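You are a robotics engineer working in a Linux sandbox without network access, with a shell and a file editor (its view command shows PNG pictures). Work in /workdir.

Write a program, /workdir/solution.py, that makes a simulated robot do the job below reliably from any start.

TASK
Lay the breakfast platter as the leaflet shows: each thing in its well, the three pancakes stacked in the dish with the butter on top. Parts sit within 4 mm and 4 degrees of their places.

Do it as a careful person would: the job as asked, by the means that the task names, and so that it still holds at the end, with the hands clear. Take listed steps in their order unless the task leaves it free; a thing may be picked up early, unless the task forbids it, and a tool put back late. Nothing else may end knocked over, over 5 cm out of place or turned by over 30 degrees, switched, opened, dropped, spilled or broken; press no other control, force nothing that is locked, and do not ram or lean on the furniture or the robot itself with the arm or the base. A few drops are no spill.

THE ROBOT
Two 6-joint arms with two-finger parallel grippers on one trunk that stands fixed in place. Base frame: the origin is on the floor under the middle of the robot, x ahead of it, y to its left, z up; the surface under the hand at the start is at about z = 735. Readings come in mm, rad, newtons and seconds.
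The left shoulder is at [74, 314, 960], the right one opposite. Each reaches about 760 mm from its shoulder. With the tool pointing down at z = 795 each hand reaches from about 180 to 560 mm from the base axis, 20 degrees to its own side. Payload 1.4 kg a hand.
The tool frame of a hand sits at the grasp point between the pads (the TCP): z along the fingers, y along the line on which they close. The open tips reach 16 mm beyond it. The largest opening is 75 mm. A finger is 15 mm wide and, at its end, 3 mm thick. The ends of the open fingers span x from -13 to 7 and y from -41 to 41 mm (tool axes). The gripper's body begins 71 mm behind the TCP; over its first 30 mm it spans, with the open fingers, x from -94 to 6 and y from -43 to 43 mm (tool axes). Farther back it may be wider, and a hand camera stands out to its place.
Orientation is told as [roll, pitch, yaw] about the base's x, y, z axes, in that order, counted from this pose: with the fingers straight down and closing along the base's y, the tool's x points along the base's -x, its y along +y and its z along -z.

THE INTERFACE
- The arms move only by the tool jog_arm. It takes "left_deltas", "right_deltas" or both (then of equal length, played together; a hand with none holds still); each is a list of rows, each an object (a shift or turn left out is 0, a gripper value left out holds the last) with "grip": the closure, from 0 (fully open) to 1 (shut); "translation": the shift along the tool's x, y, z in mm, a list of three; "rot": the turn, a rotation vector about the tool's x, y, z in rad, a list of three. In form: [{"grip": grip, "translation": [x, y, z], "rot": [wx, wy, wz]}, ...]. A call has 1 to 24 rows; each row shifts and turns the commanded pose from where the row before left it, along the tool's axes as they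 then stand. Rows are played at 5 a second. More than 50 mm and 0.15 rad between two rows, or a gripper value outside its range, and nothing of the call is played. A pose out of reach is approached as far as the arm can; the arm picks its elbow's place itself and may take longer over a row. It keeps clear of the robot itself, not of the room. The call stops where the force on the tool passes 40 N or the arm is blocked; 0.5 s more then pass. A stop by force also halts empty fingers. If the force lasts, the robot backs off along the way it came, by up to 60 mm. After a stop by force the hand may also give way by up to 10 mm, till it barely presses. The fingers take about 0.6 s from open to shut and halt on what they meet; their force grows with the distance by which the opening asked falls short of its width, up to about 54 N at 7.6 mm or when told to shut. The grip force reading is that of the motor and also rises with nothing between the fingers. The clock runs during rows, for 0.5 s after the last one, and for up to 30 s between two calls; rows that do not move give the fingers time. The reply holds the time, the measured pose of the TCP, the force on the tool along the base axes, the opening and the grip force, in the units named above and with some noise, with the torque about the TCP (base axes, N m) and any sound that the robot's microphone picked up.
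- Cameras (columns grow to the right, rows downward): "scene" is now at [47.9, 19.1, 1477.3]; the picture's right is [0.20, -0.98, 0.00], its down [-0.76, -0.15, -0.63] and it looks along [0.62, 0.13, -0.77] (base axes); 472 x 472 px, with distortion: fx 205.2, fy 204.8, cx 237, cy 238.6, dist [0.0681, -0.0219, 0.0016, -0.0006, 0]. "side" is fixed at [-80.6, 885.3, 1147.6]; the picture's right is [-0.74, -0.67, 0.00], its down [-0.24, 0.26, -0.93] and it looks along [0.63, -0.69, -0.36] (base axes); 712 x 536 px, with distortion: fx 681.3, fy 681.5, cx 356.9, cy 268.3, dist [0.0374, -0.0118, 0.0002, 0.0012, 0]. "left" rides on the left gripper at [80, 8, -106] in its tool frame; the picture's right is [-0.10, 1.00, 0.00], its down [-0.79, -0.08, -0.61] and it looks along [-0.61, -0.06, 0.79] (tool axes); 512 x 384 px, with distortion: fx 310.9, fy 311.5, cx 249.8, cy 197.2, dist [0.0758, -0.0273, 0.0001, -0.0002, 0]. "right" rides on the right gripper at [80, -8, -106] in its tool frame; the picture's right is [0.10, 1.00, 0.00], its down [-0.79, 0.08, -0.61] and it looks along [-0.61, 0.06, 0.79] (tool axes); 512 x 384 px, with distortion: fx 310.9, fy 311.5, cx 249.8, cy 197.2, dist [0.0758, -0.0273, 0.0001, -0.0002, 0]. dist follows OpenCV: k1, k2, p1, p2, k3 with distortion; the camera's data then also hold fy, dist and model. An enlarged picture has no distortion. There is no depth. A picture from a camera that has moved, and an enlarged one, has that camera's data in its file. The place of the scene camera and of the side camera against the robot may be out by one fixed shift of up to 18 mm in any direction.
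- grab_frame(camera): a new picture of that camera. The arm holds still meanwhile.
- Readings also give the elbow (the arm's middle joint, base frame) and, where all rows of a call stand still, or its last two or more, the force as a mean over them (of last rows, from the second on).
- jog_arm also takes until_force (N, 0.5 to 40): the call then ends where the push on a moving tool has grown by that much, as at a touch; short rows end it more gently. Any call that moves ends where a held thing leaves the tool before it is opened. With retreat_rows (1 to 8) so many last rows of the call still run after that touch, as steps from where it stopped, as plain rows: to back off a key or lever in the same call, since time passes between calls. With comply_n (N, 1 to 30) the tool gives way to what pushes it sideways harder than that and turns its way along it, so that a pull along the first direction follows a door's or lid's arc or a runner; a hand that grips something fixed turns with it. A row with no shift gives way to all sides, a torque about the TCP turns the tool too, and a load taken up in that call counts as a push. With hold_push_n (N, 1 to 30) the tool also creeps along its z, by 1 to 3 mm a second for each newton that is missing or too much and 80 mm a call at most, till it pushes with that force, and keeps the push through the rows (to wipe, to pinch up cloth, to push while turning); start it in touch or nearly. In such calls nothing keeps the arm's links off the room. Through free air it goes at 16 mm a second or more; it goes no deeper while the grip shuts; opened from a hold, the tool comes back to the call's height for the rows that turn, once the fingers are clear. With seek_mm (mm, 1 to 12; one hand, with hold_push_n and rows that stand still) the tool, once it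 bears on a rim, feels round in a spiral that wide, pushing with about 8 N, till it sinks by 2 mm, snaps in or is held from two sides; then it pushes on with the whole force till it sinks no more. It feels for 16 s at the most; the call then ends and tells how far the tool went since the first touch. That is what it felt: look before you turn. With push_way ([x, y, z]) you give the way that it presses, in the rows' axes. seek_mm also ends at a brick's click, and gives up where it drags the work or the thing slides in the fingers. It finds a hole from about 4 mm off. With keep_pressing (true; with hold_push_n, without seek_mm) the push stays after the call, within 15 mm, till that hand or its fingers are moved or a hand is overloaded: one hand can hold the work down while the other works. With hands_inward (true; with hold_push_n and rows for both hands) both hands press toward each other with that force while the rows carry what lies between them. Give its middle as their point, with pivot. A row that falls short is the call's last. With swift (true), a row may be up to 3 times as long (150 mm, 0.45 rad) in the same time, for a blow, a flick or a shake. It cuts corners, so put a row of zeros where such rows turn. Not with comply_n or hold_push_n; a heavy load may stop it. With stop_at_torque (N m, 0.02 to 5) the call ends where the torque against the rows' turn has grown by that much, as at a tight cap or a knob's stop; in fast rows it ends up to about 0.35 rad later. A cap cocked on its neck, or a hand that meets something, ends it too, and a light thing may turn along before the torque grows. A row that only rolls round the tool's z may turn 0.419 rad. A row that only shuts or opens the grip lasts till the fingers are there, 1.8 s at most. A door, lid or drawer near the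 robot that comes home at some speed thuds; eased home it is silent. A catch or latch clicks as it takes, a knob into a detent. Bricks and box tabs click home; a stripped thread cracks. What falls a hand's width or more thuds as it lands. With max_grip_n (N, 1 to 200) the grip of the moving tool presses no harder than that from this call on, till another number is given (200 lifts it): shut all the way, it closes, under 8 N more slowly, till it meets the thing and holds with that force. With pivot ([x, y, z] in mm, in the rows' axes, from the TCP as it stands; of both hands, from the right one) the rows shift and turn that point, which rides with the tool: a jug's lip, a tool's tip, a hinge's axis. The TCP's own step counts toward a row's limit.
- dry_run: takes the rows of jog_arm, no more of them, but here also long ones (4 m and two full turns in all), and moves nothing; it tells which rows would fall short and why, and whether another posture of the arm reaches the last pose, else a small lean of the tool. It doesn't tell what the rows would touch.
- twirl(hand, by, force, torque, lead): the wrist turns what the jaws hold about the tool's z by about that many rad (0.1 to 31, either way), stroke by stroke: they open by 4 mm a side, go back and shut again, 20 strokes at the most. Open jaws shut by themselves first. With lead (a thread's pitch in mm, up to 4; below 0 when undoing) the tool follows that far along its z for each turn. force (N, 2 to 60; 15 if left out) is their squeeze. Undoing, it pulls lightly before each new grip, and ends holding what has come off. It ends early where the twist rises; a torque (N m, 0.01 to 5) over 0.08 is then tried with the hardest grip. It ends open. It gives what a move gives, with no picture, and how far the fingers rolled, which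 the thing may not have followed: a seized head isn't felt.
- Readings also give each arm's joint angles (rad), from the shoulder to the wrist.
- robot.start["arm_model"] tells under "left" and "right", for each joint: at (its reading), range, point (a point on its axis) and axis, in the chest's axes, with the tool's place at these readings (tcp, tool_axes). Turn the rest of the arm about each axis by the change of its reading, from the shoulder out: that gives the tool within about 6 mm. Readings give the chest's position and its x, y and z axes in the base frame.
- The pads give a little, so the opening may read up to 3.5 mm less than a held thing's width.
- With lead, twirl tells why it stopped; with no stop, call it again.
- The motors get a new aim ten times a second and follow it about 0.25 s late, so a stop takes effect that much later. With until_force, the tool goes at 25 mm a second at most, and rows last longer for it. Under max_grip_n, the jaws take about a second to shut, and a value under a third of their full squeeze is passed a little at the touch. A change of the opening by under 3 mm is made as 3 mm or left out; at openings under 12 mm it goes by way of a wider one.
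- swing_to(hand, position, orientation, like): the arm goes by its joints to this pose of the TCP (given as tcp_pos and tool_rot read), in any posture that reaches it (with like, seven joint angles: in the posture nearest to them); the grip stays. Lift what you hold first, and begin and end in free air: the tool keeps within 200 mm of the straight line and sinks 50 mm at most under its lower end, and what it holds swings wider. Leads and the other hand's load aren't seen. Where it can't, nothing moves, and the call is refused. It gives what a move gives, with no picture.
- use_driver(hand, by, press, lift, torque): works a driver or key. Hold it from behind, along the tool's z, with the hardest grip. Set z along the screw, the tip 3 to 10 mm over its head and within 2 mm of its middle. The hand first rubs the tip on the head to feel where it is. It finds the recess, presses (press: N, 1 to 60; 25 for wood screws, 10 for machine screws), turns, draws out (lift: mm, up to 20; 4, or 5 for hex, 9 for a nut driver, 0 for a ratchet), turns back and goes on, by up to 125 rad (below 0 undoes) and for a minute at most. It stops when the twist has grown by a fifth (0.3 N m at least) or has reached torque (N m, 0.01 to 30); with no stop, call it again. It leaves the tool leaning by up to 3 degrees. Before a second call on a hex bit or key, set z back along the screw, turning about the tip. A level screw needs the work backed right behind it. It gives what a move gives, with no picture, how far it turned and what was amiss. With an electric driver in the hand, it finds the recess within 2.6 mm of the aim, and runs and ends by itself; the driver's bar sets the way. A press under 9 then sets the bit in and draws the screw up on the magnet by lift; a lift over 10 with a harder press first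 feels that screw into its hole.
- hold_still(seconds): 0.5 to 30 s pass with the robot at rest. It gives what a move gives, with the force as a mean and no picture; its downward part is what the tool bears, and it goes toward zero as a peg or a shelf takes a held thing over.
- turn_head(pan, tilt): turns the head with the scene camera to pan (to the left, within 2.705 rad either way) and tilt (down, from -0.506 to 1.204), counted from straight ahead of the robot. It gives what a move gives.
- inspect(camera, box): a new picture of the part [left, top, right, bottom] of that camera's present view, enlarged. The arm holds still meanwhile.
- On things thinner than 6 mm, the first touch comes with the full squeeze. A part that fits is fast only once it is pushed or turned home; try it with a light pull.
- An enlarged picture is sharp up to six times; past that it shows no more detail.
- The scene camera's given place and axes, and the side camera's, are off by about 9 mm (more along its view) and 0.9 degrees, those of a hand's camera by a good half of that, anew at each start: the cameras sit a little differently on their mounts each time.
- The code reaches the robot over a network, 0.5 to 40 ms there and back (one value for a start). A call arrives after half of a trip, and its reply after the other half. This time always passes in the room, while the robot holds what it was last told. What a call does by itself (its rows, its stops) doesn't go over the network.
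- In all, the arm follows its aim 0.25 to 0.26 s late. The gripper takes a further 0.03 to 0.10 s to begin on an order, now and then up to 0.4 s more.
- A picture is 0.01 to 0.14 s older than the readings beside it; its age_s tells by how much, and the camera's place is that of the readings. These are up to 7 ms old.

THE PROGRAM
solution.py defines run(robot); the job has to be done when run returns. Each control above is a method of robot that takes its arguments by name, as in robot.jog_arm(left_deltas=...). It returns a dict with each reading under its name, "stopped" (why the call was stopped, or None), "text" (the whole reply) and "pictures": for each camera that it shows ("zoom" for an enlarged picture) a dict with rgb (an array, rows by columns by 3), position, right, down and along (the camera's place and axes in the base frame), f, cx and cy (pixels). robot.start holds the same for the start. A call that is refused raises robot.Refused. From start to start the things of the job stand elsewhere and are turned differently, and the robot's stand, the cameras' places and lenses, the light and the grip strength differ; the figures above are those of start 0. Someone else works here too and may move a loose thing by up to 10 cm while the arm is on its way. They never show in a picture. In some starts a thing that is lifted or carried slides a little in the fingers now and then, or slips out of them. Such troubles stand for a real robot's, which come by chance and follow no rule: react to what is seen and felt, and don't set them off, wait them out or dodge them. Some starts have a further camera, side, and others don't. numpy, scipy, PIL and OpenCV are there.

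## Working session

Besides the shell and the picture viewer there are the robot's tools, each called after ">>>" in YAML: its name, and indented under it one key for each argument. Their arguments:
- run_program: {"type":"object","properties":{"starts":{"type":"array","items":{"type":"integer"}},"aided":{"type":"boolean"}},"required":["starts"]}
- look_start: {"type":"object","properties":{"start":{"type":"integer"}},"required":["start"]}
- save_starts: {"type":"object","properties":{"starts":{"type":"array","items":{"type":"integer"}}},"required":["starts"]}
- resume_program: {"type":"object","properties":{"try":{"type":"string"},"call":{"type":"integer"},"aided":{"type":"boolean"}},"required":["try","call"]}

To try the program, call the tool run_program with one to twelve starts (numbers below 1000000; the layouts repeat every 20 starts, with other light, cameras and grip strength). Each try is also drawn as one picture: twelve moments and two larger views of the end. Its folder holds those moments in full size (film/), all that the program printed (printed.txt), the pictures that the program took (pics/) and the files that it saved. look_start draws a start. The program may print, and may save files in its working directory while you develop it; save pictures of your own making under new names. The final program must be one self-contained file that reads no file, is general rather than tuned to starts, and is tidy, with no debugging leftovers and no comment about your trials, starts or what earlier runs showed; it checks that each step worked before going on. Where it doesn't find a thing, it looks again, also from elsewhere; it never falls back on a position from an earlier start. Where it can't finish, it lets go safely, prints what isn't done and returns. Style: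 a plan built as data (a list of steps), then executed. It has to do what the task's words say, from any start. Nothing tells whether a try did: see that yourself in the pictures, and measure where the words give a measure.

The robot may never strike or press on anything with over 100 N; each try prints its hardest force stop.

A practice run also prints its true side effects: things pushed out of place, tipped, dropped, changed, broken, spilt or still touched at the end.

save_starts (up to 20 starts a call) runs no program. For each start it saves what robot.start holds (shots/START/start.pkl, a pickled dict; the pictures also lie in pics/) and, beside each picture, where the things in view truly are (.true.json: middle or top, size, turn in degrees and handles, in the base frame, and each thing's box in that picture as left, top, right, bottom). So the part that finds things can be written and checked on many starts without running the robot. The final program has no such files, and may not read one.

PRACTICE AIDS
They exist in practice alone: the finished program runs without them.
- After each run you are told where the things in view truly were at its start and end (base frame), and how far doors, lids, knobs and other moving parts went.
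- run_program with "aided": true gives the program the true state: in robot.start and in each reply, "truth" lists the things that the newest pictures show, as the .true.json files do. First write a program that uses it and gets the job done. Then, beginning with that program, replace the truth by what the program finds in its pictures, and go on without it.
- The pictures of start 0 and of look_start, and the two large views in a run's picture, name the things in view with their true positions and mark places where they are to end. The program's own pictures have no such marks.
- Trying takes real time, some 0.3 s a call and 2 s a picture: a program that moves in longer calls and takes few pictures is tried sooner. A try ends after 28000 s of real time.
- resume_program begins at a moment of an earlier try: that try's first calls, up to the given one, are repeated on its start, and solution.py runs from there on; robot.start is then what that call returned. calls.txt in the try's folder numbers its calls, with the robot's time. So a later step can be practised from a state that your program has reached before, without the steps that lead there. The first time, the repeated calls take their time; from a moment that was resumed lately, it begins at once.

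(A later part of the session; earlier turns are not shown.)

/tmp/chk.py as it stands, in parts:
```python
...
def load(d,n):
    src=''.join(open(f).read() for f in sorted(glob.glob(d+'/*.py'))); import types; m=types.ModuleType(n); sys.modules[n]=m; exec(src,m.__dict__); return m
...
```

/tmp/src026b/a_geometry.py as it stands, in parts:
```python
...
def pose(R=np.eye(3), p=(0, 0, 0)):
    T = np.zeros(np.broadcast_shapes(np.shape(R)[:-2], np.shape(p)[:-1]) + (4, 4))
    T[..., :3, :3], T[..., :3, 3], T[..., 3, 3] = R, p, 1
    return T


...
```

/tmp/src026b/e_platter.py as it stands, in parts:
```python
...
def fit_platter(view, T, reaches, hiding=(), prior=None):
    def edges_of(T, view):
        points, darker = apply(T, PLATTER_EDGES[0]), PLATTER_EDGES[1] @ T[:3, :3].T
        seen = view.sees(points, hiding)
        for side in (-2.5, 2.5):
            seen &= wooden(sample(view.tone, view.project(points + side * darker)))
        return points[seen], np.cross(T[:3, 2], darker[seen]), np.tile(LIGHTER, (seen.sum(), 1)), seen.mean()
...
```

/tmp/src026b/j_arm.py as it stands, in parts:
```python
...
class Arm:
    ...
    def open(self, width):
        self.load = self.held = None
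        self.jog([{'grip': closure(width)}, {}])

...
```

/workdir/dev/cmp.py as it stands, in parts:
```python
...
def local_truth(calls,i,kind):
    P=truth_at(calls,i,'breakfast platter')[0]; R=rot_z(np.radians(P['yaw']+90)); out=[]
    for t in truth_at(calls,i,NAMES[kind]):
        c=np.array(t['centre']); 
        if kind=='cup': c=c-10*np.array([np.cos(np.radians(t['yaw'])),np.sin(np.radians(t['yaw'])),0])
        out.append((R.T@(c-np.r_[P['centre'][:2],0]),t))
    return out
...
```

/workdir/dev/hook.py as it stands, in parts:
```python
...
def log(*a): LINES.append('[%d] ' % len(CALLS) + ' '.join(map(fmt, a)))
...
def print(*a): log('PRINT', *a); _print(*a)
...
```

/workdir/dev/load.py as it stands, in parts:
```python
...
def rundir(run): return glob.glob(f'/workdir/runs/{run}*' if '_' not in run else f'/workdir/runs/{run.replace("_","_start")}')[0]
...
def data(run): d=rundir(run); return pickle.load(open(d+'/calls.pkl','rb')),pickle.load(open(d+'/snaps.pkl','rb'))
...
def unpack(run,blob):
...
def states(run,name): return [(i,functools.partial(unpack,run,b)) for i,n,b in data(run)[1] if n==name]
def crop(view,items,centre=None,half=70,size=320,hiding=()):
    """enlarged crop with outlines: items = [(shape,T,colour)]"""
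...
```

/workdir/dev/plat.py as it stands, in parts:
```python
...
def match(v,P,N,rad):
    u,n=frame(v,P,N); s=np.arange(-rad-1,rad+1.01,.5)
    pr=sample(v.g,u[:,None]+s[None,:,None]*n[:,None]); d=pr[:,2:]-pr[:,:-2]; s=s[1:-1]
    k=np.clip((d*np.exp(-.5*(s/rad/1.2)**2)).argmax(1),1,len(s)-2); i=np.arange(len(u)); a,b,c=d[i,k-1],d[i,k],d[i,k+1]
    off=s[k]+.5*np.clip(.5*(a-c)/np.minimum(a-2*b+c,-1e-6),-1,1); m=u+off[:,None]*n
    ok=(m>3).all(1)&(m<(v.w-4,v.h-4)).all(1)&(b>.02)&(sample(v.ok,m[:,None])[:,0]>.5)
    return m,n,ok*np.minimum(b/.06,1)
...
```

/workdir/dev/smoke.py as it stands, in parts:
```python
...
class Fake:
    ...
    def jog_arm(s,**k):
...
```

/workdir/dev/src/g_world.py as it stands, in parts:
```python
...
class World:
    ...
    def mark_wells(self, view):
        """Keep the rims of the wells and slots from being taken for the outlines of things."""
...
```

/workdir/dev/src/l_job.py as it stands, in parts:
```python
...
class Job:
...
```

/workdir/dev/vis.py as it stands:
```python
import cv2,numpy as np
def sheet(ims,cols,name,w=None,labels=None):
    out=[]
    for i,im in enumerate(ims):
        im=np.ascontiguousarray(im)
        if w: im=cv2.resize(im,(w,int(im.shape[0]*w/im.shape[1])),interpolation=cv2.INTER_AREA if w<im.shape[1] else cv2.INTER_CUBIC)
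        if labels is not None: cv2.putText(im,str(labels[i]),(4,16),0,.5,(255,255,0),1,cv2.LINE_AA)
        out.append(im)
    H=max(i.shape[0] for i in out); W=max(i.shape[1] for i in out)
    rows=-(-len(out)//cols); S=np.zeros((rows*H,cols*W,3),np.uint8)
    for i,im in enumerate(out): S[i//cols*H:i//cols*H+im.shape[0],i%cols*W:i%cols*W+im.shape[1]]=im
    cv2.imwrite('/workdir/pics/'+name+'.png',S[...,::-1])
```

```bash
cd /workdir/dev; sed -i 's/def edges_of(T, view):/def edges_of(T, view, _):/' src/e_platter.py; bash build.sh hook.py snap.py; cat > bm1.py <<'E'
"""python bm1.py RUN... : replay measure/spot; report gross errors old vs new"""
from load import *
from cmp import local_truth
import re,time
Job.study=lambda s,t: None
for run in sys.argv[1:]:
    (start,calls),snaps=data(run); t0=time.time(); old={}
    for l in open(rundir(run)+'/log.txt'):
        m=re.match(r'\[(\d+)\] +(measure|spot) (.*?) p\[(.*?)\] z\[(.*?)\] g(\S+)',l)
        if m: old.setdefault((int(m[1]),m[2],m[3]),[]).append((np.array(m[4].split(),float),float(m[6])))
    n=0; nb=0
    for i,name,b in snaps:
        if name not in('measure','spot'): continue
        job,(t,v)=unpack(run,b); o=old.get((i,name,t.kind)); 
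        if not o: continue
        p,g=o.pop(0); w=job.world; P=w.platter
        err=lambda p: min(np.linalg.norm(c-P[:3,:3].T@(p-np.r_[P[:2,3],0])) for c,_ in local_truth(calls,i,t.kind))
        try: eo=err(p)
        except Exception: continue
        if name=='measure' and t.kind!='fork' and g>.8 and eo<8: continue
        if name=='spot' and (i<12 or (v.camera!='scene' and nb>12)): continue
        if name=='measure' and err(t.pose[:3,3])>110: continue
        nb+=name=='spot' and v.camera!='scene'
        for u in t.views: w.mark_wells(u)
        fits=[]; sol.log=lambda *a: fits.append(a[2]) if a[0] in('spot','measure') else None
        try: getattr(job,name)(t,v)
        except Trouble: pass
        en=None if t.pose is None else err(t.pose[:3,3]); n+=1
        if g<.5: eo=None
        f=lambda e: 'lost' if e is None else '%.1f'%e
        if (eo is None)!=(en is None) or (en is not None and (abs(en-eo)>1.5 or en>8)): print(run,i,name,v.camera,t.kind,'old',f(eo),'g%.2f'%g,'new',f(en),'g%.2f'%(fits[-1].grade if fits and fits[-1] else 0),flush=True)
    print(run,'cases',n,'%.0fs'%(time.time()-t0),flush=True)
E
export OMP_NUM_THREADS=1; (python bm1.py 026_44 026_47 026_55 026_57 > /tmp/bm_a.txt 2>&1 &) ; timeout 570 python bm1.py 026_49 026_43 026_53 026_56 > /tmp/bm_b.txt 2>&1; cat /tmp/bm_a.txt /tmp/bm_b.txt | cut -c1-100 | head -90
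```

```text
026_44 76 spot scene fork old lost g0.45 new 0.1 g0.94
026_44 80 spot right fork old lost g0.31 new 0.6 g0.97
026_44 82 spot right fork old 326.3 g0.64 new lost g0.63
026_44 281 spot scene fork old lost g0.12 new 0.2 g0.93
026_44 281 spot scene cruet old 18.8 g0.63 new 18.8 g0.63
026_44 311 measure right cruet old 179.9 g0.65 new 2.6 g0.45
026_44 319 measure right cruet old 174.0 g0.69 new lost g0.40
026_44 669 measure left butter old lost g0.40 new 2.7 g1.00
026_44 677 spot scene butter old lost g0.09 new 0.5 g0.96
026_44 708 spot scene butter old lost g0.10 new 0.6 g0.99
026_44 710 spot left butter old lost g0.14 new 0.6 g1.00
026_44 714 spot left butter old lost g0.09 new 2.2 g0.80
026_44 775 spot scene butter old lost g0.10 new 0.6 g0.99
026_44 842 spot scene butter old lost g0.17 new 0.6 g0.99
026_44 909 spot scene butter old lost g0.11 new 0.6 g0.99
026_44 940 spot scene butter old lost g0.10 new 0.6 g0.99
026_44 1039 spot scene butter old lost g0.10 new 0.7 g0.99
026_44 1045 spot scene butter old lost g0.09 new 0.7 g0.99
026_44 1098 spot scene butter old lost g0.09 new 0.7 g0.99
026_44 1119 spot scene butter old lost g0.09 new 0.7 g0.99
026_44 1138 spot scene butter old lost g0.11 new 0.7 g0.99
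026_44 1195 spot scene butter old lost g0.12 new 0.7 g0.99
026_44 1252 spot scene butter old lost g0.10 new 0.7 g1.00
026_44 1309 spot scene butter old lost g0.11 new 0.7 g0.99
026_44 1315 spot scene butter old lost g0.11 new 0.7 g0.99
026_44 1334 spot scene butter old lost g0.09 new 0.7 g1.00
026_44 1387 spot scene butter old lost g0.10 new 0.7 g0.99
026_44 1440 spot scene butter old lost g0.16 new 0.7 g0.99
026_44 1493 spot scene butter old lost g0.09 new 0.7 g0.99
026_44 1546 spot scene butter old lost g0.09 new 0.7 g0.99
026_44 cases 59 93s
026_47 74 spot scene butter old 122.7 g0.63 new 122.7 g0.63
026_47 213 spot scene pancake old 0.3 g0.79 new 26.0 g0.82
026_47 213 spot scene butter old 12.8 g0.63 new 12.9 g0.63
026_47 244 measure left butter old 9.9 g0.74 new 9.9 g0.74
026_47 247 measure left butter old 12.6 g0.81 new 12.6 g0.81
026_47 349 spot scene cruet old 51.5 g0.60 new 51.5 g0.60
026_47 cases 16 19s
026_55 207 spot scene butter old 13.1 g0.94 new 13.0 g0.94
026_55 293 spot scene cruet old 323.0 g0.50 new 323.0 g0.50
026_55 cases 12 12s
026_57 729 measure right fork old 67.1 g0.80 new 1.1 g0.74
026_57 731 measure right fork old 68.7 g0.95 new 68.6 g0.95
026_57 752 measure right fork old 65.9 g0.75 new 66.0 g0.79
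026_57 755 measure right fork old 67.8 g0.62 new 67.7 g0.54
026_57 772 measure left fork old 8.2 g0.62 new lost g0.35
026_57 cases 27 35s
026_49 551 spot scene spoon old 51.8 g0.54 new lost g0.29
026_49 555 measure right spoon old 118.7 g0.98 new 2.2 g0.83
026_49 569 spot right spoon old 70.0 g0.70 new 70.0 g0.70
026_49 603 measure right spoon old 105.3 g0.77 new 1.9 g0.75
026_49 606 measure right spoon old 69.7 g0.60 new lost g0.34
026_49 617 measure right spoon old 110.2 g0.97 new 2.8 g0.77
026_49 621 measure right fork old 31.9 g0.73 new 31.9 g0.72
026_49 624 measure right fork old 177.3 g1.00 new lost g0.01
026_49 626 measure right spoon old 65.7 g0.65 new lost g0.49
026_49 628 measure right spoon old 65.8 g0.69 new 65.8 g0.69
026_49 676 spot scene fork old 9.7 g0.96 new 10.0 g0.95
026_49 698 spot scene spoon old 496.6 g0.69 new lost g0.26
026_49 760 spot left fork old 224.0 g0.53 new lost g0.54
026_49 815 spot scene fork old 17.8 g0.81 new lost g0.32
026_49 818 measure left fork old 17.0 g0.83 new 27.8 g0.69
026_49 831 measure right fork old 19.6 g0.89 new 20.0 g0.72
026_49 833 measure right fork old 18.8 g0.88 new 16.7 g0.81
026_49 851 measure left fork old 22.2 g0.89 new 25.3 g0.91
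026_49 855 measure right fork old 20.7 g0.91 new 24.1 g0.63
026_49 857 measure right fork old 17.9 g0.99 new 18.0 g0.78
026_49 859 measure right fork old 17.6 g0.86 new 17.4 g0.76
026_49 871 measure left fork old 21.2 g0.92 new 21.2 g0.92
026_49 873 measure left fork old 21.4 g0.91 new 22.0 g0.81
026_49 888 measure left fork old 19.2 g0.69 new 24.1 g0.68
026_49 904 measure right fork old 16.6 g0.77 new lost g0.23
026_49 906 measure right fork old 18.0 g0.85 new 18.1 g0.84
026_49 920 measure right fork old 21.4 g0.81 new 24.7 g0.77
026_49 933 measure left fork old 18.6 g0.54 new 23.1 g0.69
026_49 938 measure right fork old 16.9 g0.95 new lost g0.32
026_49 943 measure left fork old 16.3 g0.82 new 16.4 g0.82
026_49 947 measure left fork old 39.0 g0.71 new 16.6 g0.57
026_49 951 measure left fork old 16.2 g0.91 new lost g0.23
026_49 954 measure left fork old 15.3 g0.55 new lost g0.48
026_49 966 measure left fork old 16.6 g0.94 new lost g0.34
026_49 969 measure left fork old 88.4 g0.82 new 33.1 g0.60
026_49 972 spot scene fork old 17.8 g0.81 new lost g0.33
026_49 974 measure left fork old 16.8 g0.85 new 15.4 g0.70
026_49 987 measure right fork old 17.7 g0.96 new lost g0.33
026_49 989 measure right fork old 17.4 g0.86 new 17.5 g0.83
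026_49 1000 measure left fork old 20.9 g0.93 new 20.9 g0.93
026_49 1002 measure left fork old 20.8 g0.84 new 26.0 g0.70
026_49 1022 measure right fork old 16.0 g0.91 new 16.0 g0.91
026_49 1024 measure right fork old 15.4 g0.70 new 15.3 g0.70
```

```bash
cd /workdir/dev; grep -n "pancake\|butter\|PRINT" /workdir/runs/026_start47/log.txt | grep -v "option\|confirm" | cut -c1-140 | head -48; echo; grep -n "fork\|PRINT" /workdir/runs/026_start57/log.txt | grep -v "option\|confirm\|cruet" | cut -c1-140 | head -24
```

```text
7:[9] spot pancake p[315.7 477.5 755.2] z[0.   0.01 1.  ] g0.97 m0.97 s1.00
8:[9] spot pancake p[225.  445.4 755. ] z[-0. -0.  1.] g0.93 m0.93 s1.00
9:[9] spot pancake p[315.6 354.2 755.1] z[ 0.   -0.01  1.  ] g0.97 m0.97 s1.00
10:[9] spot butter p[228.4 417.4 777.5] z[-0.3   0.19  0.94] g0.34 m0.54 s1.00
49:[74] spot butter p[287.2 336.5 780.8] z[0.96 0.27 0.11] g0.63 m0.69 s1.00
71:[102] measure butter p[181.8 284.6 747.1] z[-0.37 -0.11  0.92] g0.83 m0.72,1.00 s1.00,0.65
72:[104] measure butter p[181.8 284.2 746.9] z[-0.36 -0.13  0.92] g0.90 m0.72,1.00,1.00 s1.00,0.65,1.00
75:[109] pick butter left 20.46 False tilt 22.25 open 44.20 miss [ 0.5 -0.   0.4] opening 20.40 8.00
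76:[111] PRINT practice drop butter [305.8 292.8 823.9]
77:[111] PRINT pancake: practice drop
78:[116] measure pancake p[316.5 354.3 754.8] z[ 0.01 -0.    1.  ] g0.93 m0.98,0.89 s1.00,1.00
81:[124] pick pancake left -1.07 True tilt 0.71 open 75.00 miss [1.1 0.4 0.6] opening 45.60 6.30
83:[127] held pancake p[316.8  73.9 799. ] z[0.03 0.   1.  ] g0.89 m0.89 s0.88 [ 0.2 -0.2  0.4] [0.8 0.3 0.4]
85:[129] held pancake p[322.2  73.4 770.6] z[0.   0.01 1.  ] g0.92 m0.92 s0.88 [-0.3 -0.1  0.3] [ 0.7 -0.6  0.3]
93:[137] measure pancake p[322.1  73.5 763. ] z[0. 0. 1.] g0.92 m0.92 s1.00
97:[141] measure pancake p[322.   73.3 763. ] z[ 0. -0.  1.] g0.92 m0.92,0.93 s1.00,1.00
98:[141] error pancake [0.2 1.  0. ] 0.03
99:[145] measure pancake p[225.3 446.1 755. ] z[ 0.01 -0.01  1.  ] g0.98 m0.96,0.99 s1.00,1.00
102:[153] pick pancake left -1.04 True tilt 7.59 open 75.00 miss [ 0.   0.2 -0.1] opening 42.40 7.00
103:[153] PRINT pancake: the fingers did not close on the pancake as expected
104:[158] measure pancake p[226.3 447.6 752.6] z[-0.    0.02  1.  ] g0.87 m0.87 s1.00
107:[167] PRINT pancake: the fingers did not get down around the pancake
108:[171] measure pancake p[226.4 446.6 752.3] z[-0.    0.01  1.  ] g0.90 m0.94,0.87 s1.00,1.00
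111:[178] pick pancake left -0.78 True tilt 14.69 open 75.00 miss [ 0.2 -0.4 -0.8] opening 47.70 2.40
112:[179] PRINT pancake: the left arm stopped: stopped in row 7 (left hand): the held thing left the tool; the commanded pose is now the mea
113:[183] measure pancake p[316.4 477.7 755. ] z[0.01 0.01 1.  ] g0.92 m0.98,0.86 s1.00,1.00
116:[188] pick pancake left -1.00 True tilt 0.72 open 75.00 miss [-0.2 -0.   0.2] opening 48.00 3.20
118:[191] held pancake p[319.9  71.7 825.6] z[-0.   -0.01  1.  ] g0.75 m0.75 s0.90 [ 0.   0.1 -0.4] [ 0.3 -0.3 -0.1]
120:[193] held pancake p[320.1  70.8 794.2] z[0.   0.01 1.  ] g0.93 m0.93 s0.90 [ 0.6  0.  -0.2] [ 0.2  1.1 -0.2]
128:[201] measure pancake p[322.8  73.  787.1] z[0. 0. 1.] g0.83 m0.83 s1.00
132:[205] measure pancake p[322.8  73.2 786.9] z[-0. -0.  1.] g0.89 m0.85,0.94 s1.00,1.00
133:[205] error pancake [ 0.9  0.9 -0.1] 0.03
145:[213] spot pancake p[227.7 448.3 755.1] z[0.   0.02 1.  ] g0.79 m0.79 s1.00
146:[213] spot butter p[254.1 267.8 742.6] z[-0.  0.  1.] g0.63 m0.63 s1.00
147:[216] measure pancake p[227.7 448.4 753. ] z[0.01 0.01 1.  ] g0.85 m0.82,0.87 s1.00,1.00
150:[222] pick pancake left -0.46 True tilt 13.71 open 75.00 miss [0.1 0.4 0.3] opening 47.70 2.80
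152:[226] held pancake p[318.5  72.2 847.2] z[ 0.01 -0.03  1.  ] g0.99 m0.99 s0.88 [ 0.3 -0.2 -0.1] [ 0.3  1.  -0.1]
154:[228] held pancake p[321.8  71.5 819. ] z[ 0.   -0.01  1.  ] g0.98 m0.98 s0.91 [ 0.1  0.  -0.2] [ 0.3  0.1 -0.2]
162:[236] measure pancake p[322.9  71.7 811. ] z[-0.  0.  1.] g0.83 m0.83 s1.00
166:[241] measure pancake p[323.1  71.9 811.2] z[0. 0. 1.] g0.84 m0.84,0.85 s1.00,1.00
167:[241] error pancake [ 1.3 -0.4  0.2] 0.01
168:[244] measure butter p[248.2 262.8 754. ] z[ 0.22 -0.54  0.81] g0.74 m0.64,0.84 s1.00,1.00
169:[247] measure butter p[249.9 258.7 758.4] z[ 0.2  -0.91  0.36] g0.81 m0.64,0.80,0.97 s1.00,1.00,1.00
172:[252] pick butter left 4.32 True tilt 21.15 open 44.20 miss [-0.4  0.8 -0.2] opening 20.60 4.50
174:[255] held butter p[321.2  71.5 868.3] z[-0.01 -0.07  1.  ] g0.89 m0.89 s0.69 [-0.5 -0.5  0.1] [-0.3  3.4  0.4]
176:[257] held butter p[321.9  71.7 837.7] z[ 0.   -0.03  1.  ] g0.89 m0.89 s0.68 [-0.1 -0.4  0. ] [-0.1  1.3  0.2]
182:[268] measure butter p[320.1  55.5 831.3] z[ 0.02 -0.03  1.  ] g0.99 m0.99 s1.00
184:[271] measure butter p[320.   54.7 830.8] z[ 0.01 -0.01  1.  ] g1.00 m1.00,0.99 s1.00,1.00

12:[9] spot fork p[ 399.8 -205.   750.8] z[0.01 0.   1.  ] g0.87 m0.98 s1.00
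39:[80] PRINT practice drop dish [449.8 161.5 824.6]
40:[80] PRINT dish: practice drop
277:[393] PRINT practice drop pot [546.8  86.  833.8]
278:[393] PRINT pot: practice drop
428:[612] PRINT practice drop napkin [478.8  -5.7 900.4]
429:[612] PRINT napkin: practice drop
523:[729] measure fork p[ 333.4 -209.6  751.9] z[ 0.02 -0.02  1.  ] g0.80 m1.00 s0.24
524:[731] measure fork p[ 331.8 -210.2  751.8] z[ 0.   -0.02  1.  ] g0.95 m1.00,0.92 s0.23,0.43
527:[736] pick fork right 1.90 True tilt 20.29 open 41.20 miss [-0.1  0.6 -0.6] opening 19.20 28.60
528:[741] held fork p[423.6 188.8 790.6] z[ 0.01 -0.01  1.  ] g0.90 m1.00 s0.27 [0.1 0.1 0. ] [-0.   0.1  0.1]
530:[743] held fork p[428.2 187.9 764.9] z[-0. -0.  1.] g0.32 m0.35 s0.27 [ 0.  -0.1  0. ] [ 0.1  0.  -0.1]
540:[752] measure fork p[428.8 188.1 752.9] z[-0.  0.  1.] g0.75 m0.75 s0.43
546:[755] measure fork p[430.7 186.5 752.7] z[-0.  0.  1.] g0.62 m0.84,0.52 s0.42,0.96
547:[755] error fork [-0.2 -0.9 -0.2] 0.10
570:[772] measure fork p[356.4 185.9 757.9] z[ 0.01 -0.    1.  ] g0.62 m0.62 s0.55
572:[774] measure fork p[363.3 185.9 753.6] z[-0.01  0.02  1.  ] g0.75 m0.75,0.75 s0.63,1.00
692:[927] measure fork p[363.2 185.8 754.3] z[-0.   -0.09  1.  ] g0.79 m0.81,0.73,0.84 s0.62,1.00,0.89
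695:[935] pick fork left 4.42 False tilt 4.27 open 41.20 miss [ 0.3  0.  -0.7] opening 19.10 28.20
696:[939] held fork p[317.2 392.9 788. ] z[ 0.01 -0.02  1.  ] g0.71 m0.71 s0.83 [-0.6  0.6  0.2] [0.  1.5 0.1]
702:[948] measure fork p[317.3 392.6 751. ] z[-0. -0.  1.] g0.95 m0.95 s0.87
703:[948] error fork [-113.6  205.2   -1.9] 89.27
704:[952] measure fork p[317.9 393.5 751.1] z[-0.    0.01  1.  ] g0.93 m0.95,0.92 s0.86,1.00
707:[959] pick fork left -0.12 True tilt 3.57 open 41.20 miss [0.7 1.3 0.6] opening 19.20 28.60
```

```bash
cd /workdir/dev; tail -5 /workdir/runs/026_start47/printed.txt | cut -c1-600; grep -h "pick pancake" /workdir/runs/02[3-6]*/log.txt | awk '{print $(NF-1), $NF}' | sort -n | awk '{printf "%s/%s ", $1,$2}' | cut -c1-1500; python - <<'E'
from load import *
calls=data('026_47')[0][1]
for i in list(range(150,154))+list(range(175,180)):
    n,k,r=calls[i-1]; print(i,n,str(k)[:90],r['left_opening'],r['left_finger_force'],[ (t['centre'],t['size'],t['tilt']) for t in r.get('truth') or [] if 'pancake' in t['name'] and 'mini' in t['name'] and t['centre'][0]<260])
for i in (145,158,171,213):
    print(i,[ (t['centre'],t['size'],t['tilt']) for t in calls[i-1][2].get('truth') or [] if 'mini' in t['name'] and t['centre'][0]<260])
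E
```

```text
cruet: practice drop
pot: practice drop
egg: practice drop
fork: the fingers did not close on the fork as expected
The platter is laid.
42.40/7.00 45.20/6.40 45.20/6.50 45.60/6.30 45.60/6.50 46.20/8.00 46.40/4.70 46.50/4.50 46.60/7.50 47.00/6.00 47.20/4.10 47.20/5.90 47.60/3.80 47.60/3.90 47.60/5.40 47.70/2.40 47.70/2.80 47.70/5.60 47.90/3.60 47.90/3.90 47.90/4.20 48.00/2.90 48.00/3.10 48.00/3.20 48.00/4.10 48.00/5.30 48.10/2.50 48.10/3.90 48.20/2.80 48.20/3.10 48.20/3.80 48.30/3.50 48.30/3.60 48.30/4.70 48.40/3.90 48.40/4.10 48.40/4.40 48.50/4.80 48.50/4.90 48.60/4.20 48.60/4.40 48.60/5.10 49.00/2.80 49.20/2.60 49.30/2.10 49.30/2.80 49.30/3.30 49.30/3.60 49.30/3.70 49.40/3.00 49.40/3.10 49.40/3.10 49.40/3.20 49.40/3.40 49.50/2.30 49.50/3.20 49.50/3.40 49.50/3.50 49.60/2.50 49.60/3.30 49.60/3.40 49.70/2.70 49.70/4.10 49.70/4.30 49.90/3.10 50.00/2.40 50.10/2.50 50.20/2.40 50.20/2.50 50.20/2.70 50.30/2.20 50.30/2.90 50.40/2.00 50.40/2.00 50.40/2.00 50.40/2.20 50.40/2.20 50.40/2.20 50.40/2.30 50.40/2.60 50.40/2.70 50.40/2.70 50.40/2.70 50.50/2.40 50.50/2.50 50.70/2.10 50.70/2.70 50.80/2.70 
150 jog_arm {'left_deltas': [{'grip': 1.0}, {}], 'max_grip_n': 3} 50.3 2.9 [([225.0, 447.0, 755.0], [55.0, 55.0, 24.0], 0)]
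151 jog_arm {'left_deltas': [{}]} 44.7 15.9 [([225.0, 447.0, 755.0], [55.0, 55.0, 24.0], 0)]
152 jog_arm {'left_deltas': [{}]} 41.6 5.8 [([225.0, 447.0, 755.0], [55.0, 55.0, 24.0], 0)]
153 jog_arm {'left_deltas': [{}]} 42.4 7.0 [([225.0, 448.0, 755.0], [55.0, 55.0, 24.0], 0)]
175 jog_arm {'left_deltas': [{'translation': [1.8110719551839338, 1.7877351474591734, 8.03757856474328 75.0 0.1 [([226.0, 449.0, 755.0], [55.0, 55.0, 24.0], 0)]
176 jog_arm {'left_deltas': [{'translation': [-1.2481152821127353, 0.8134577791287967, 7.9205756021634 75.0 0.1 [([226.0, 449.0, 755.0], [55.0, 55.0, 24.0], 0)]
177 jog_arm {'left_deltas': [{'grip': 1.0}, {}], 'max_grip_n': 3} 47.7 2.5 [([226.0, 449.0, 755.0], [55.0, 55.0, 24.0], 0)]
178 jog_arm {'left_deltas': [{}]} 47.7 2.4 [([226.0, 449.0, 755.0], [55.0, 55.0, 24.0], 0)]
179 jog_arm {'left_deltas': [{'translation': [-2.934493360639408, -2.3906470254373033, -8.268084849603 42.1 0.1 [([228.0, 450.0, 755.0], [55.0, 55.0, 24.0], 0)]
145 [([225.0, 447.0, 755.0], [55.0, 55.0, 24.0], 0)]
158 [([226.0, 449.0, 755.0], [55.0, 55.0, 24.0], 0)]
171 [([226.0, 449.0, 755.0], [55.0, 55.0, 24.0], 0)]
213 [([228.0, 450.0, 755.0], [55.0, 55.0, 24.0], 0)]
```

```bash
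cd /workdir/dev; cat > t47.py <<'E'
from load import *
run='026_47'
ims=[];lab=[]
calls=data(run)[0][1]
for i,f in states(run,'measure'):
    if i in (145,158,171,216,236,241,268,271):
        job,(t,v)=f(); ims.append(crop(v,[(t.shape,t.pose,(0,255,0))],half=50,size=380)); lab.append('%d %s'%(i,t.kind))
vis.sheet(ims,4,'t47',w=380,labels=lab)
for i in (150,151,152,153,179): print(calls[i-1][2]['text'][:200].replace('\n',' | '))
E
python t47.py; grep -n "^15[0-3]\|^17[7-9]" /workdir/runs/026_start47/calls.txt | cut -c1-200
```

```text
time: 362.7 | left_tcp_pos: [224.5, 447.6, 764.9] | left_tool_rot: [-0.014, 0.157, -0.743] | left_contact_force: [-0.6, -1.0, -0.3] | left_mean force: [-0.23, -1.03, 0.0] | left_ft_torque: [-0.07, 0.03, -0.02] | 
time: 363.9 | left_tcp_pos: [224.5, 447.7, 765.0] | left_tool_rot: [-0.014, 0.159, -0.743] | left_contact_force: [-0.4, -1.1, -0.5] | left_mean force: [-0.03, -0.87, 0.03] | left_ft_torque: [-0.03, 0.0, -0.01] | 
time: 365.2 | left_tcp_pos: [224.5, 447.7, 765.0] | left_tool_rot: [-0.014, 0.159, -0.743] | left_contact_force: [-0.4, -0.6, -0.2] | left_mean force: [-0.3, -0.98, 0.39] | left_ft_torque: [-0.03, 0.05, 0.0] | le
time: 365.9 | left_tcp_pos: [224.5, 447.8, 765.0] | left_tool_rot: [-0.014, 0.159, -0.743] | left_contact_force: [0.3, -0.6, 0.5] | left_mean force: [0.22, -0.72, 0.13] | left_ft_torque: [-0.04, -0.03, -0.01] | l
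time: 413.8 | left_tcp_pos: [223.7, 449.8, 789.9] | left_tool_rot: [0.007, 0.264, 1.309] | left_contact_force: [0.2, -0.7, 0.0] | left_ft_torque: [0.05, -0.02, -0.04] | left_opening: 42.1 | left_finger_force: 0.1
150:150 362.7 s jog_arm
151:151 363.9 s jog_arm
152:152 365.2 s jog_arm
153:153 365.9 s jog_arm
177:177 411.2 s jog_arm
178:178 411.9 s jog_arm
179:179 413.8 s jog_arm
```

View /workdir/pics/t47.png

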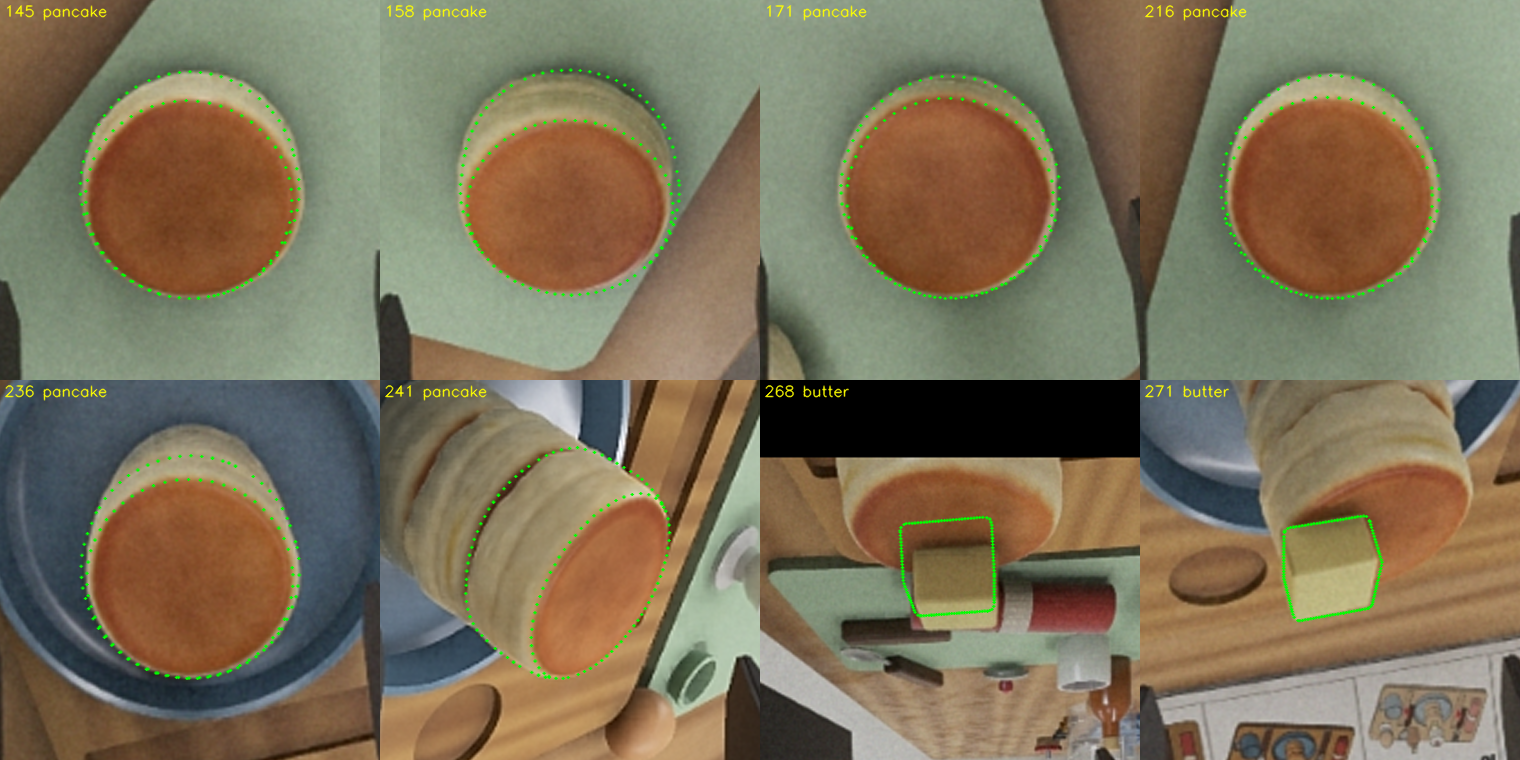

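```bash
cd /workdir/dev; cat > gr1.py <<'E'
import pickle,glob,re,collections,numpy as np
R=collections.defaultdict(list)
for d in sorted(glob.glob('/workdir/runs/02[1-6]_*')):
    try: start,calls=pickle.load(open(d+'/calls.pkl','rb'))
    except Exception: continue
    for l in open(d+'/log.txt'):
        m=re.match(r'\[(\d+)\] pick (pancake|butter|egg|napkin) (left|right)',l)
        if not m: continue
        i=int(m[1]); h=m[3]; j=i
        while 'max_grip_n' not in calls[j-1][1]: j-=1
        s=[(calls[k][2][h+'_opening'],calls[k][2][h+'_finger_force'],calls[k][2]['time']-calls[k-1][2]['time']) for k in range(j-1,i+2)]
        R[m[2]].append((d[-11:],i,s))
for k,v in R.items():
    print(k,len(v),'max force pct',np.percentile([max(x[1] for x in s) for _,_,s in v],[10,50,90,100]))
    if k in('pancake','butter'):
        for d,i,s in sorted(v,key=lambda r:-max(x[1] for x in r[2]))[:7]+v[:3]: print('  ',d,i,' '.join('%.1f/%.1fN/%.1fs'%x for x in s))
E
python gr1.py; cp /workdir/solution.py /tmp/solution_keep.py; printf 'def run(robot):\n    robot.jog_arm(left_deltas=[{"grip": 0.}, {}])\n' > /workdir/solution.py
```

```text
egg 54 max force pct [ 7.6  11.8  14.14 14.9 ]
napkin 39 max force pct [ 9.24 11.5  15.16 16.4 ]
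pancake 88 max force pct [ 2.6   3.9  10.64 15.9 ]
   026_start47 153 50.3/2.9N/2.1s 44.7/15.9N/1.2s 41.6/5.8N/1.3s 42.4/7.0N/0.7s 56.4/0.0N/1.2s 56.4/0.0N/2.9s
   026_start53 205 52.1/2.1N/2.1s 44.8/14.0N/1.3s 46.2/8.0N/1.2s 45.9/7.5N/2.0s 45.9/7.3N/4.0s
   025_start11 116 51.1/13.8N/2.3s 48.3/4.1N/0.7s 48.3/4.7N/0.8s 48.3/4.4N/1.9s 48.3/4.2N/3.9s
   /024_start2 133 50.4/2.2N/2.4s 47.6/13.6N/1.2s 45.2/6.7N/1.2s 45.2/6.4N/0.7s 45.2/6.8N/2.0s 45.2/7.2N/4.8s
   026_start43 179 51.3/13.5N/2.5s 48.3/3.5N/0.7s 48.3/3.5N/0.8s 48.3/3.3N/1.9s 48.3/3.3N/5.6s
   026_start44 146 50.8/12.8N/2.1s 47.9/3.6N/0.8s 47.9/3.6N/0.7s 47.9/3.5N/2.0s 47.9/3.5N/5.5s
   /025_start8 101 49.4/12.7N/2.4s 47.6/3.5N/0.7s 47.6/3.8N/0.8s 47.6/3.4N/1.9s 47.6/2.8N/4.1s
   024_start13 105 49.5/1.8N/2.3s 49.5/2.3N/0.7s 49.5/2.3N/1.9s 49.5/2.8N/3.4s
   024_start13 133 47.4/2.7N/2.5s 47.6/3.9N/0.7s 47.6/3.5N/2.0s 47.6/3.2N/5.5s
   024_start13 158 50.0/1.8N/2.1s 49.0/2.8N/1.3s 49.0/2.8N/0.7s 49.0/2.7N/1.9s 49.0/3.2N/5.7s
butter 31 max force pct [ 2.4  5.   8.  40.5]
   026_start44 200 0.0/39.9N/3.4s 0.0/40.5N/0.7s 14.0/0.0N/1.2s 14.0/0.1N/2.9s
   /025_start4 206 18.9/17.1N/2.0s 18.0/5.3N/1.2s 18.0/5.2N/0.7s 18.0/5.5N/2.1s 18.0/5.3N/5.6s
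   /024_start9 242 18.3/16.0N/3.0s 18.8/5.7N/0.7s 18.8/5.9N/2.0s 18.8/6.1N/1.8s
   026_start47 109 20.4/7.3N/2.5s 20.4/8.0N/0.8s 20.4/7.3N/2.1s 32.3/0.0N/3.3s
   /024_start4 183 20.4/7.0N/2.5s 20.4/7.0N/0.7s 20.4/7.0N/2.1s 20.4/7.2N/5.6s
   /024_start2 181 20.0/6.7N/3.2s 20.0/7.1N/0.7s 20.0/6.6N/2.2s 20.0/7.1N/5.6s
   /025_start6 192 20.5/6.7N/2.5s 20.5/7.0N/0.8s 20.5/6.5N/1.9s 20.5/6.6N/4.7s
   024_start13 186 20.7/5.1N/2.3s 20.7/4.8N/0.7s 20.7/5.8N/1.9s 20.7/5.5N/5.6s
   024_start15 676 21.3/2.1N/2.5s 21.3/2.2N/0.7s 21.3/2.4N/1.9s 21.3/1.8N/5.5s
   /024_start2 181 20.0/6.7N/3.2s 20.0/7.1N/0.7s 20.0/6.6N/2.2s 20.0/7.1N/5.6s
```

>>> resume_program:
  try: "026_start47"
  call: 153
  aided: true

```text
start 47: the program ran to its end; ended at 367 s after 1 calls; force stops 0; side effects: none; picture: runs/027_start47/film.png
truly, at the start (base frame, mm): breakfast platter middle [365.0, 75.0, 742.0], turned -90.0 degrees; blue pancake dish middle [458.0, 502.0, 756.0], turned 63.0 degrees; mini pancake middle [316.0, 481.0, 755.0], turned -90.0 degrees; mini pancake middle [316.0, 357.0, 755.0], turned 16.0 degrees; mini pancake middle [225.0, 447.0, 755.0], turned 175.0 degrees; butter cube middle [183.0, 286.0, 747.0], turned -173.0 degrees; white egg cup middle [387.0, 324.0, 762.0], turned -90.0 degrees; boiled egg middle [486.0, 265.0, 758.0], turned 165.0 degrees; blue coffee cup middle [472.0, -213.0, 772.0], turned -85.0 degrees; corked syrup cruet middle [447.0, -371.0, 788.0], turned 130.0 degrees; white jam pot middle [410.0, -297.0, 763.0], turned -180.0 degrees; jam pot lid middle [342.0, -377.0, 755.0], turned -116.0 degrees; rolled red napkin middle [344.0, -157.0, 759.0], turned 76.0 degrees; dessert fork middle [291.0, -221.0, 751.0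], turned -91.0 degrees; egg spoon middle [238.0, -318.0, 751.0], turned 24.0 degrees; green prep board middle [354.0, 407.0, 746.0], turned -90.0 degrees
truly, at the end (base frame, mm): breakfast platter middle [365.0, 75.0, 742.0], turned -90.0 degrees; blue pancake dish middle [325.0, 76.0, 758.0], turned 62.0 degrees; mini pancake middle [316.0, 481.0, 755.0], turned -90.0 degrees; mini pancake middle [325.0, 76.0, 763.0], turned 23.0 degrees; mini pancake middle [225.0, 448.0, 755.0], turned 175.0 degrees; butter cube middle [250.0, 259.0, 746.0], turned -168.0 degrees; white egg cup middle [387.0, 324.0, 762.0], turned -90.0 degrees; boiled egg middle [486.0, 265.0, 758.0], turned 165.0 degrees; blue coffee cup middle [472.0, -213.0, 772.0], turned -85.0 degrees; corked syrup cruet middle [447.0, -371.0, 788.0], turned 130.0 degrees; white jam pot middle [410.0, -297.0, 763.0], turned -180.0 degrees; jam pot lid middle [342.0, -377.0, 755.0], turned -116.0 degrees; rolled red napkin middle [344.0, -157.0, 759.0], turned 76.0 degrees; dessert fork middle [291.0, -221.0, 751.0], turned -91.0 degrees; egg spoon middle [238.0, -318.0, 751.0], turned 24.0 degrees; green prep board middle [354.0, 407.0, 746.0], turned -90.0 degrees
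```

```bash
cd /workdir/dev; cat > /workdir/solution.py <<'E'
def run(robot):
    def c(w): return 1 - w / 75
    def go(rows, **o):
        r = robot.jog_arm(left_deltas=rows, **o); return '%.1f/%.1fN/%.1f' % (r['left_opening'], r['left_finger_force'], r['time'])
    for name, rows, o in [('pos49', [{'grip': c(60)}, {'grip': c(49)}], dict(max_grip_n=200)),
                          ('pos48', [{'grip': c(60)}, {'grip': c(48)}], dict(max_grip_n=200)),
                          ('pos47', [{'grip': c(47)}], dict(max_grip_n=200)),
                          ('pos46+4', [{'grip': c(46)}], dict(max_grip_n=4)),
                          ('pos46+4', [{'grip': c(46)}], dict(max_grip_n=4)),
                          ('pos46+3', [{'grip': c(46)}], dict(max_grip_n=3)),
                          ('pos48', [{'grip': c(60)}, {'grip': c(48)}], dict(max_grip_n=200)),
                          ('shut3', [{'grip': 1.}], dict(max_grip_n=3))]:
        print(name, go([{'grip': c(68.3)}, {}], max_grip_n=200), '|', go(rows, **o), *[go([{}]) for _ in range(3)])
E
python - <<'E'
import pickle,glob,numpy as np
for d in sorted(glob.glob('/workdir/runs/026_*')):
    start,calls=pickle.load(open(d+'/calls.pkl','rb')); out={'left':[],'right':[]}
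    for n,k,r in calls:
        for h in out:
            rows=k.get(h+'_deltas')
            if rows and 'grip' in rows[0] and 0.05<rows[0]['grip']<.8 and 'text' in r: out[h].append(r[h+'_opening']-75*(1-rows[0]['grip']))
    print(d[-7:],{h:np.percentile(v,[5,50,95]).round(2).tolist() for h,v in out.items()})
E
```

```text
start43 {'left': [-0.49, 0.15, 1.46], 'right': [-0.1, 0.15, 1.93]}
start44 {'left': [-0.53, 0.2, 3.93], 'right': [-0.62, 0.2, 3.0]}
start47 {'left': [-0.78, 0.0, 1.85], 'right': [-0.88, 0.0, 0.5]}
start49 {'left': [-0.6, -0.2, 1.88], 'right': [-0.3, 0.1, 6.51]}
start53 {'left': [-0.42, 0.1, 3.94], 'right': [-0.65, 0.0, 4.68]}
start55 {'left': [-0.51, -0.2, 0.68], 'right': [-0.32, 0.3, 2.65]}
start56 {'left': [-0.34, 0.05, 0.93], 'right': [-1.0, 0.1, 4.6]}
start57 {'left': [-0.34, 0.0, 1.81], 'right': [-1.22, 0.1, 6.1]}
```

>>> resume_program:
  try: "026_start47"
  call: 149

```text
start 47: the program ran to its end; ended at 400 s after 40 calls; force stops 0; side effects: breakfast pancake2 is still touched; picture: runs/028_start47/film.png
truly, at the start (base frame, mm): breakfast platter middle [365.0, 75.0, 742.0], turned -90.0 degrees; blue pancake dish middle [458.0, 502.0, 756.0], turned 63.0 degrees; mini pancake middle [316.0, 481.0, 755.0], turned -90.0 degrees; mini pancake middle [316.0, 357.0, 755.0], turned 16.0 degrees; mini pancake middle [225.0, 447.0, 755.0], turned 175.0 degrees; butter cube middle [183.0, 286.0, 747.0], turned -173.0 degrees; white egg cup middle [387.0, 324.0, 762.0], turned -90.0 degrees; boiled egg middle [486.0, 265.0, 758.0], turned 165.0 degrees; blue coffee cup middle [472.0, -213.0, 772.0], turned -85.0 degrees; corked syrup cruet middle [447.0, -371.0, 788.0], turned 130.0 degrees; white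 jam pot middle [410.0, -297.0, 763.0], turned -180.0 degrees; jam pot lid middle [342.0, -377.0, 755.0], turned -116.0 degrees; rolled red napkin middle [344.0, -157.0, 759.0], turned 76.0 degrees; dessert fork middle [291.0, -221.0, 751.0], turned -91.0 degrees; egg spoon middle [238.0, -318.0, 751.0], turned 24.0 degrees; green prep board middle [354.0, 407.0, 746.0], turned -90.0 degrees
truly, at the end (base frame, mm): breakfast platter middle [365.0, 75.0, 742.0], turned -90.0 degrees; blue pancake dish middle [325.0, 76.0, 758.0], turned 62.0 degrees; mini pancake middle [316.0, 481.0, 755.0], turned -90.0 degrees; mini pancake middle [325.0, 76.0, 763.0], turned 23.0 degrees; mini pancake middle [226.0, 447.0, 755.0], turned 173.0 degrees; butter cube middle [250.0, 259.0, 746.0], turned -168.0 degrees; white egg cup middle [387.0, 324.0, 762.0], turned -90.0 degrees; boiled egg middle [486.0, 265.0, 758.0], turned 165.0 degrees; blue coffee cup middle [472.0, -213.0, 772.0], turned -85.0 degrees; corked syrup cruet middle [447.0, -371.0, 788.0], turned 130.0 degrees; white jam pot middle [410.0, -297.0, 763.0], turned -180.0 degrees; jam pot lid middle [342.0, -377.0, 755.0], turned -116.0 degrees; rolled red napkin middle [344.0, -157.0, 759.0], turned 76.0 degrees; dessert fork middle [291.0, -221.0, 751.0], turned -91.0 degrees; egg spoon middle [238.0, -318.0, 751.0], turned 24.0 degrees; green prep board middle [354.0, 407.0, 746.0], turned -90.0 degrees
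pos49 68.6/0.1N/361.7 | 46.3/4.3N/362.7 48.3/2.5N/363.9 48.4/3.0N/364.6 48.3/2.7N/365.4
pos48 68.3/0.1N/366.5 | 45.8/5.2N/367.5 48.4/0.0N/368.7 48.0/1.6N/369.9 48.0/1.2N/370.7
pos47 68.0/0.1N/371.8 | 45.6/2.9N/372.7 45.6/3.0N/373.4 45.6/3.8N/374.1 45.6/2.6N/374.9
pos46+4 68.6/0.1N/376.0 | 48.6/2.6N/377.7 44.9/3.4N/378.5 44.9/3.9N/379.2 44.9/3.3N/379.9
pos46+4 68.0/0.1N/381.1 | 46.3/4.8N/383.0 45.8/2.7N/383.5 45.8/3.1N/384.2 45.8/2.9N/385.0
pos46+3 67.8/0.1N/386.1 | 46.8/4.7N/388.0 46.3/2.4N/388.7 46.3/2.4N/389.4 46.5/2.4N/390.2
pos48 68.5/0.1N/391.3 | 46.9/1.9N/392.3 47.0/2.4N/393.0 46.9/2.1N/393.8 46.9/2.3N/394.5
shut3 67.9/0.0N/395.8 | 47.6/12.9N/397.7 45.6/2.7N/398.4 45.6/3.3N/399.2 45.6/3.4N/399.9
```

```bash
cat $(ls -d /workdir/runs/028*)/printed.txt
```

```text
pos49 68.6/0.1N/361.7 | 46.3/4.3N/362.7 48.3/2.5N/363.9 48.4/3.0N/364.6 48.3/2.7N/365.4
pos48 68.3/0.1N/366.5 | 45.8/5.2N/367.5 48.4/0.0N/368.7 48.0/1.6N/369.9 48.0/1.2N/370.7
pos47 68.0/0.1N/371.8 | 45.6/2.9N/372.7 45.6/3.0N/373.4 45.6/3.8N/374.1 45.6/2.6N/374.9
pos46+4 68.6/0.1N/376.0 | 48.6/2.6N/377.7 44.9/3.4N/378.5 44.9/3.9N/379.2 44.9/3.3N/379.9
pos46+4 68.0/0.1N/381.1 | 46.3/4.8N/383.0 45.8/2.7N/383.5 45.8/3.1N/384.2 45.8/2.9N/385.0
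pos46+3 67.8/0.1N/386.1 | 46.8/4.7N/388.0 46.3/2.4N/388.7 46.3/2.4N/389.4 46.5/2.4N/390.2
pos48 68.5/0.1N/391.3 | 46.9/1.9N/392.3 47.0/2.4N/393.0 46.9/2.1N/393.8 46.9/2.3N/394.5
shut3 67.9/0.0N/395.8 | 47.6/12.9N/397.7 45.6/2.7N/398.4 45.6/3.3N/399.2 45.6/3.4N/399.9
```

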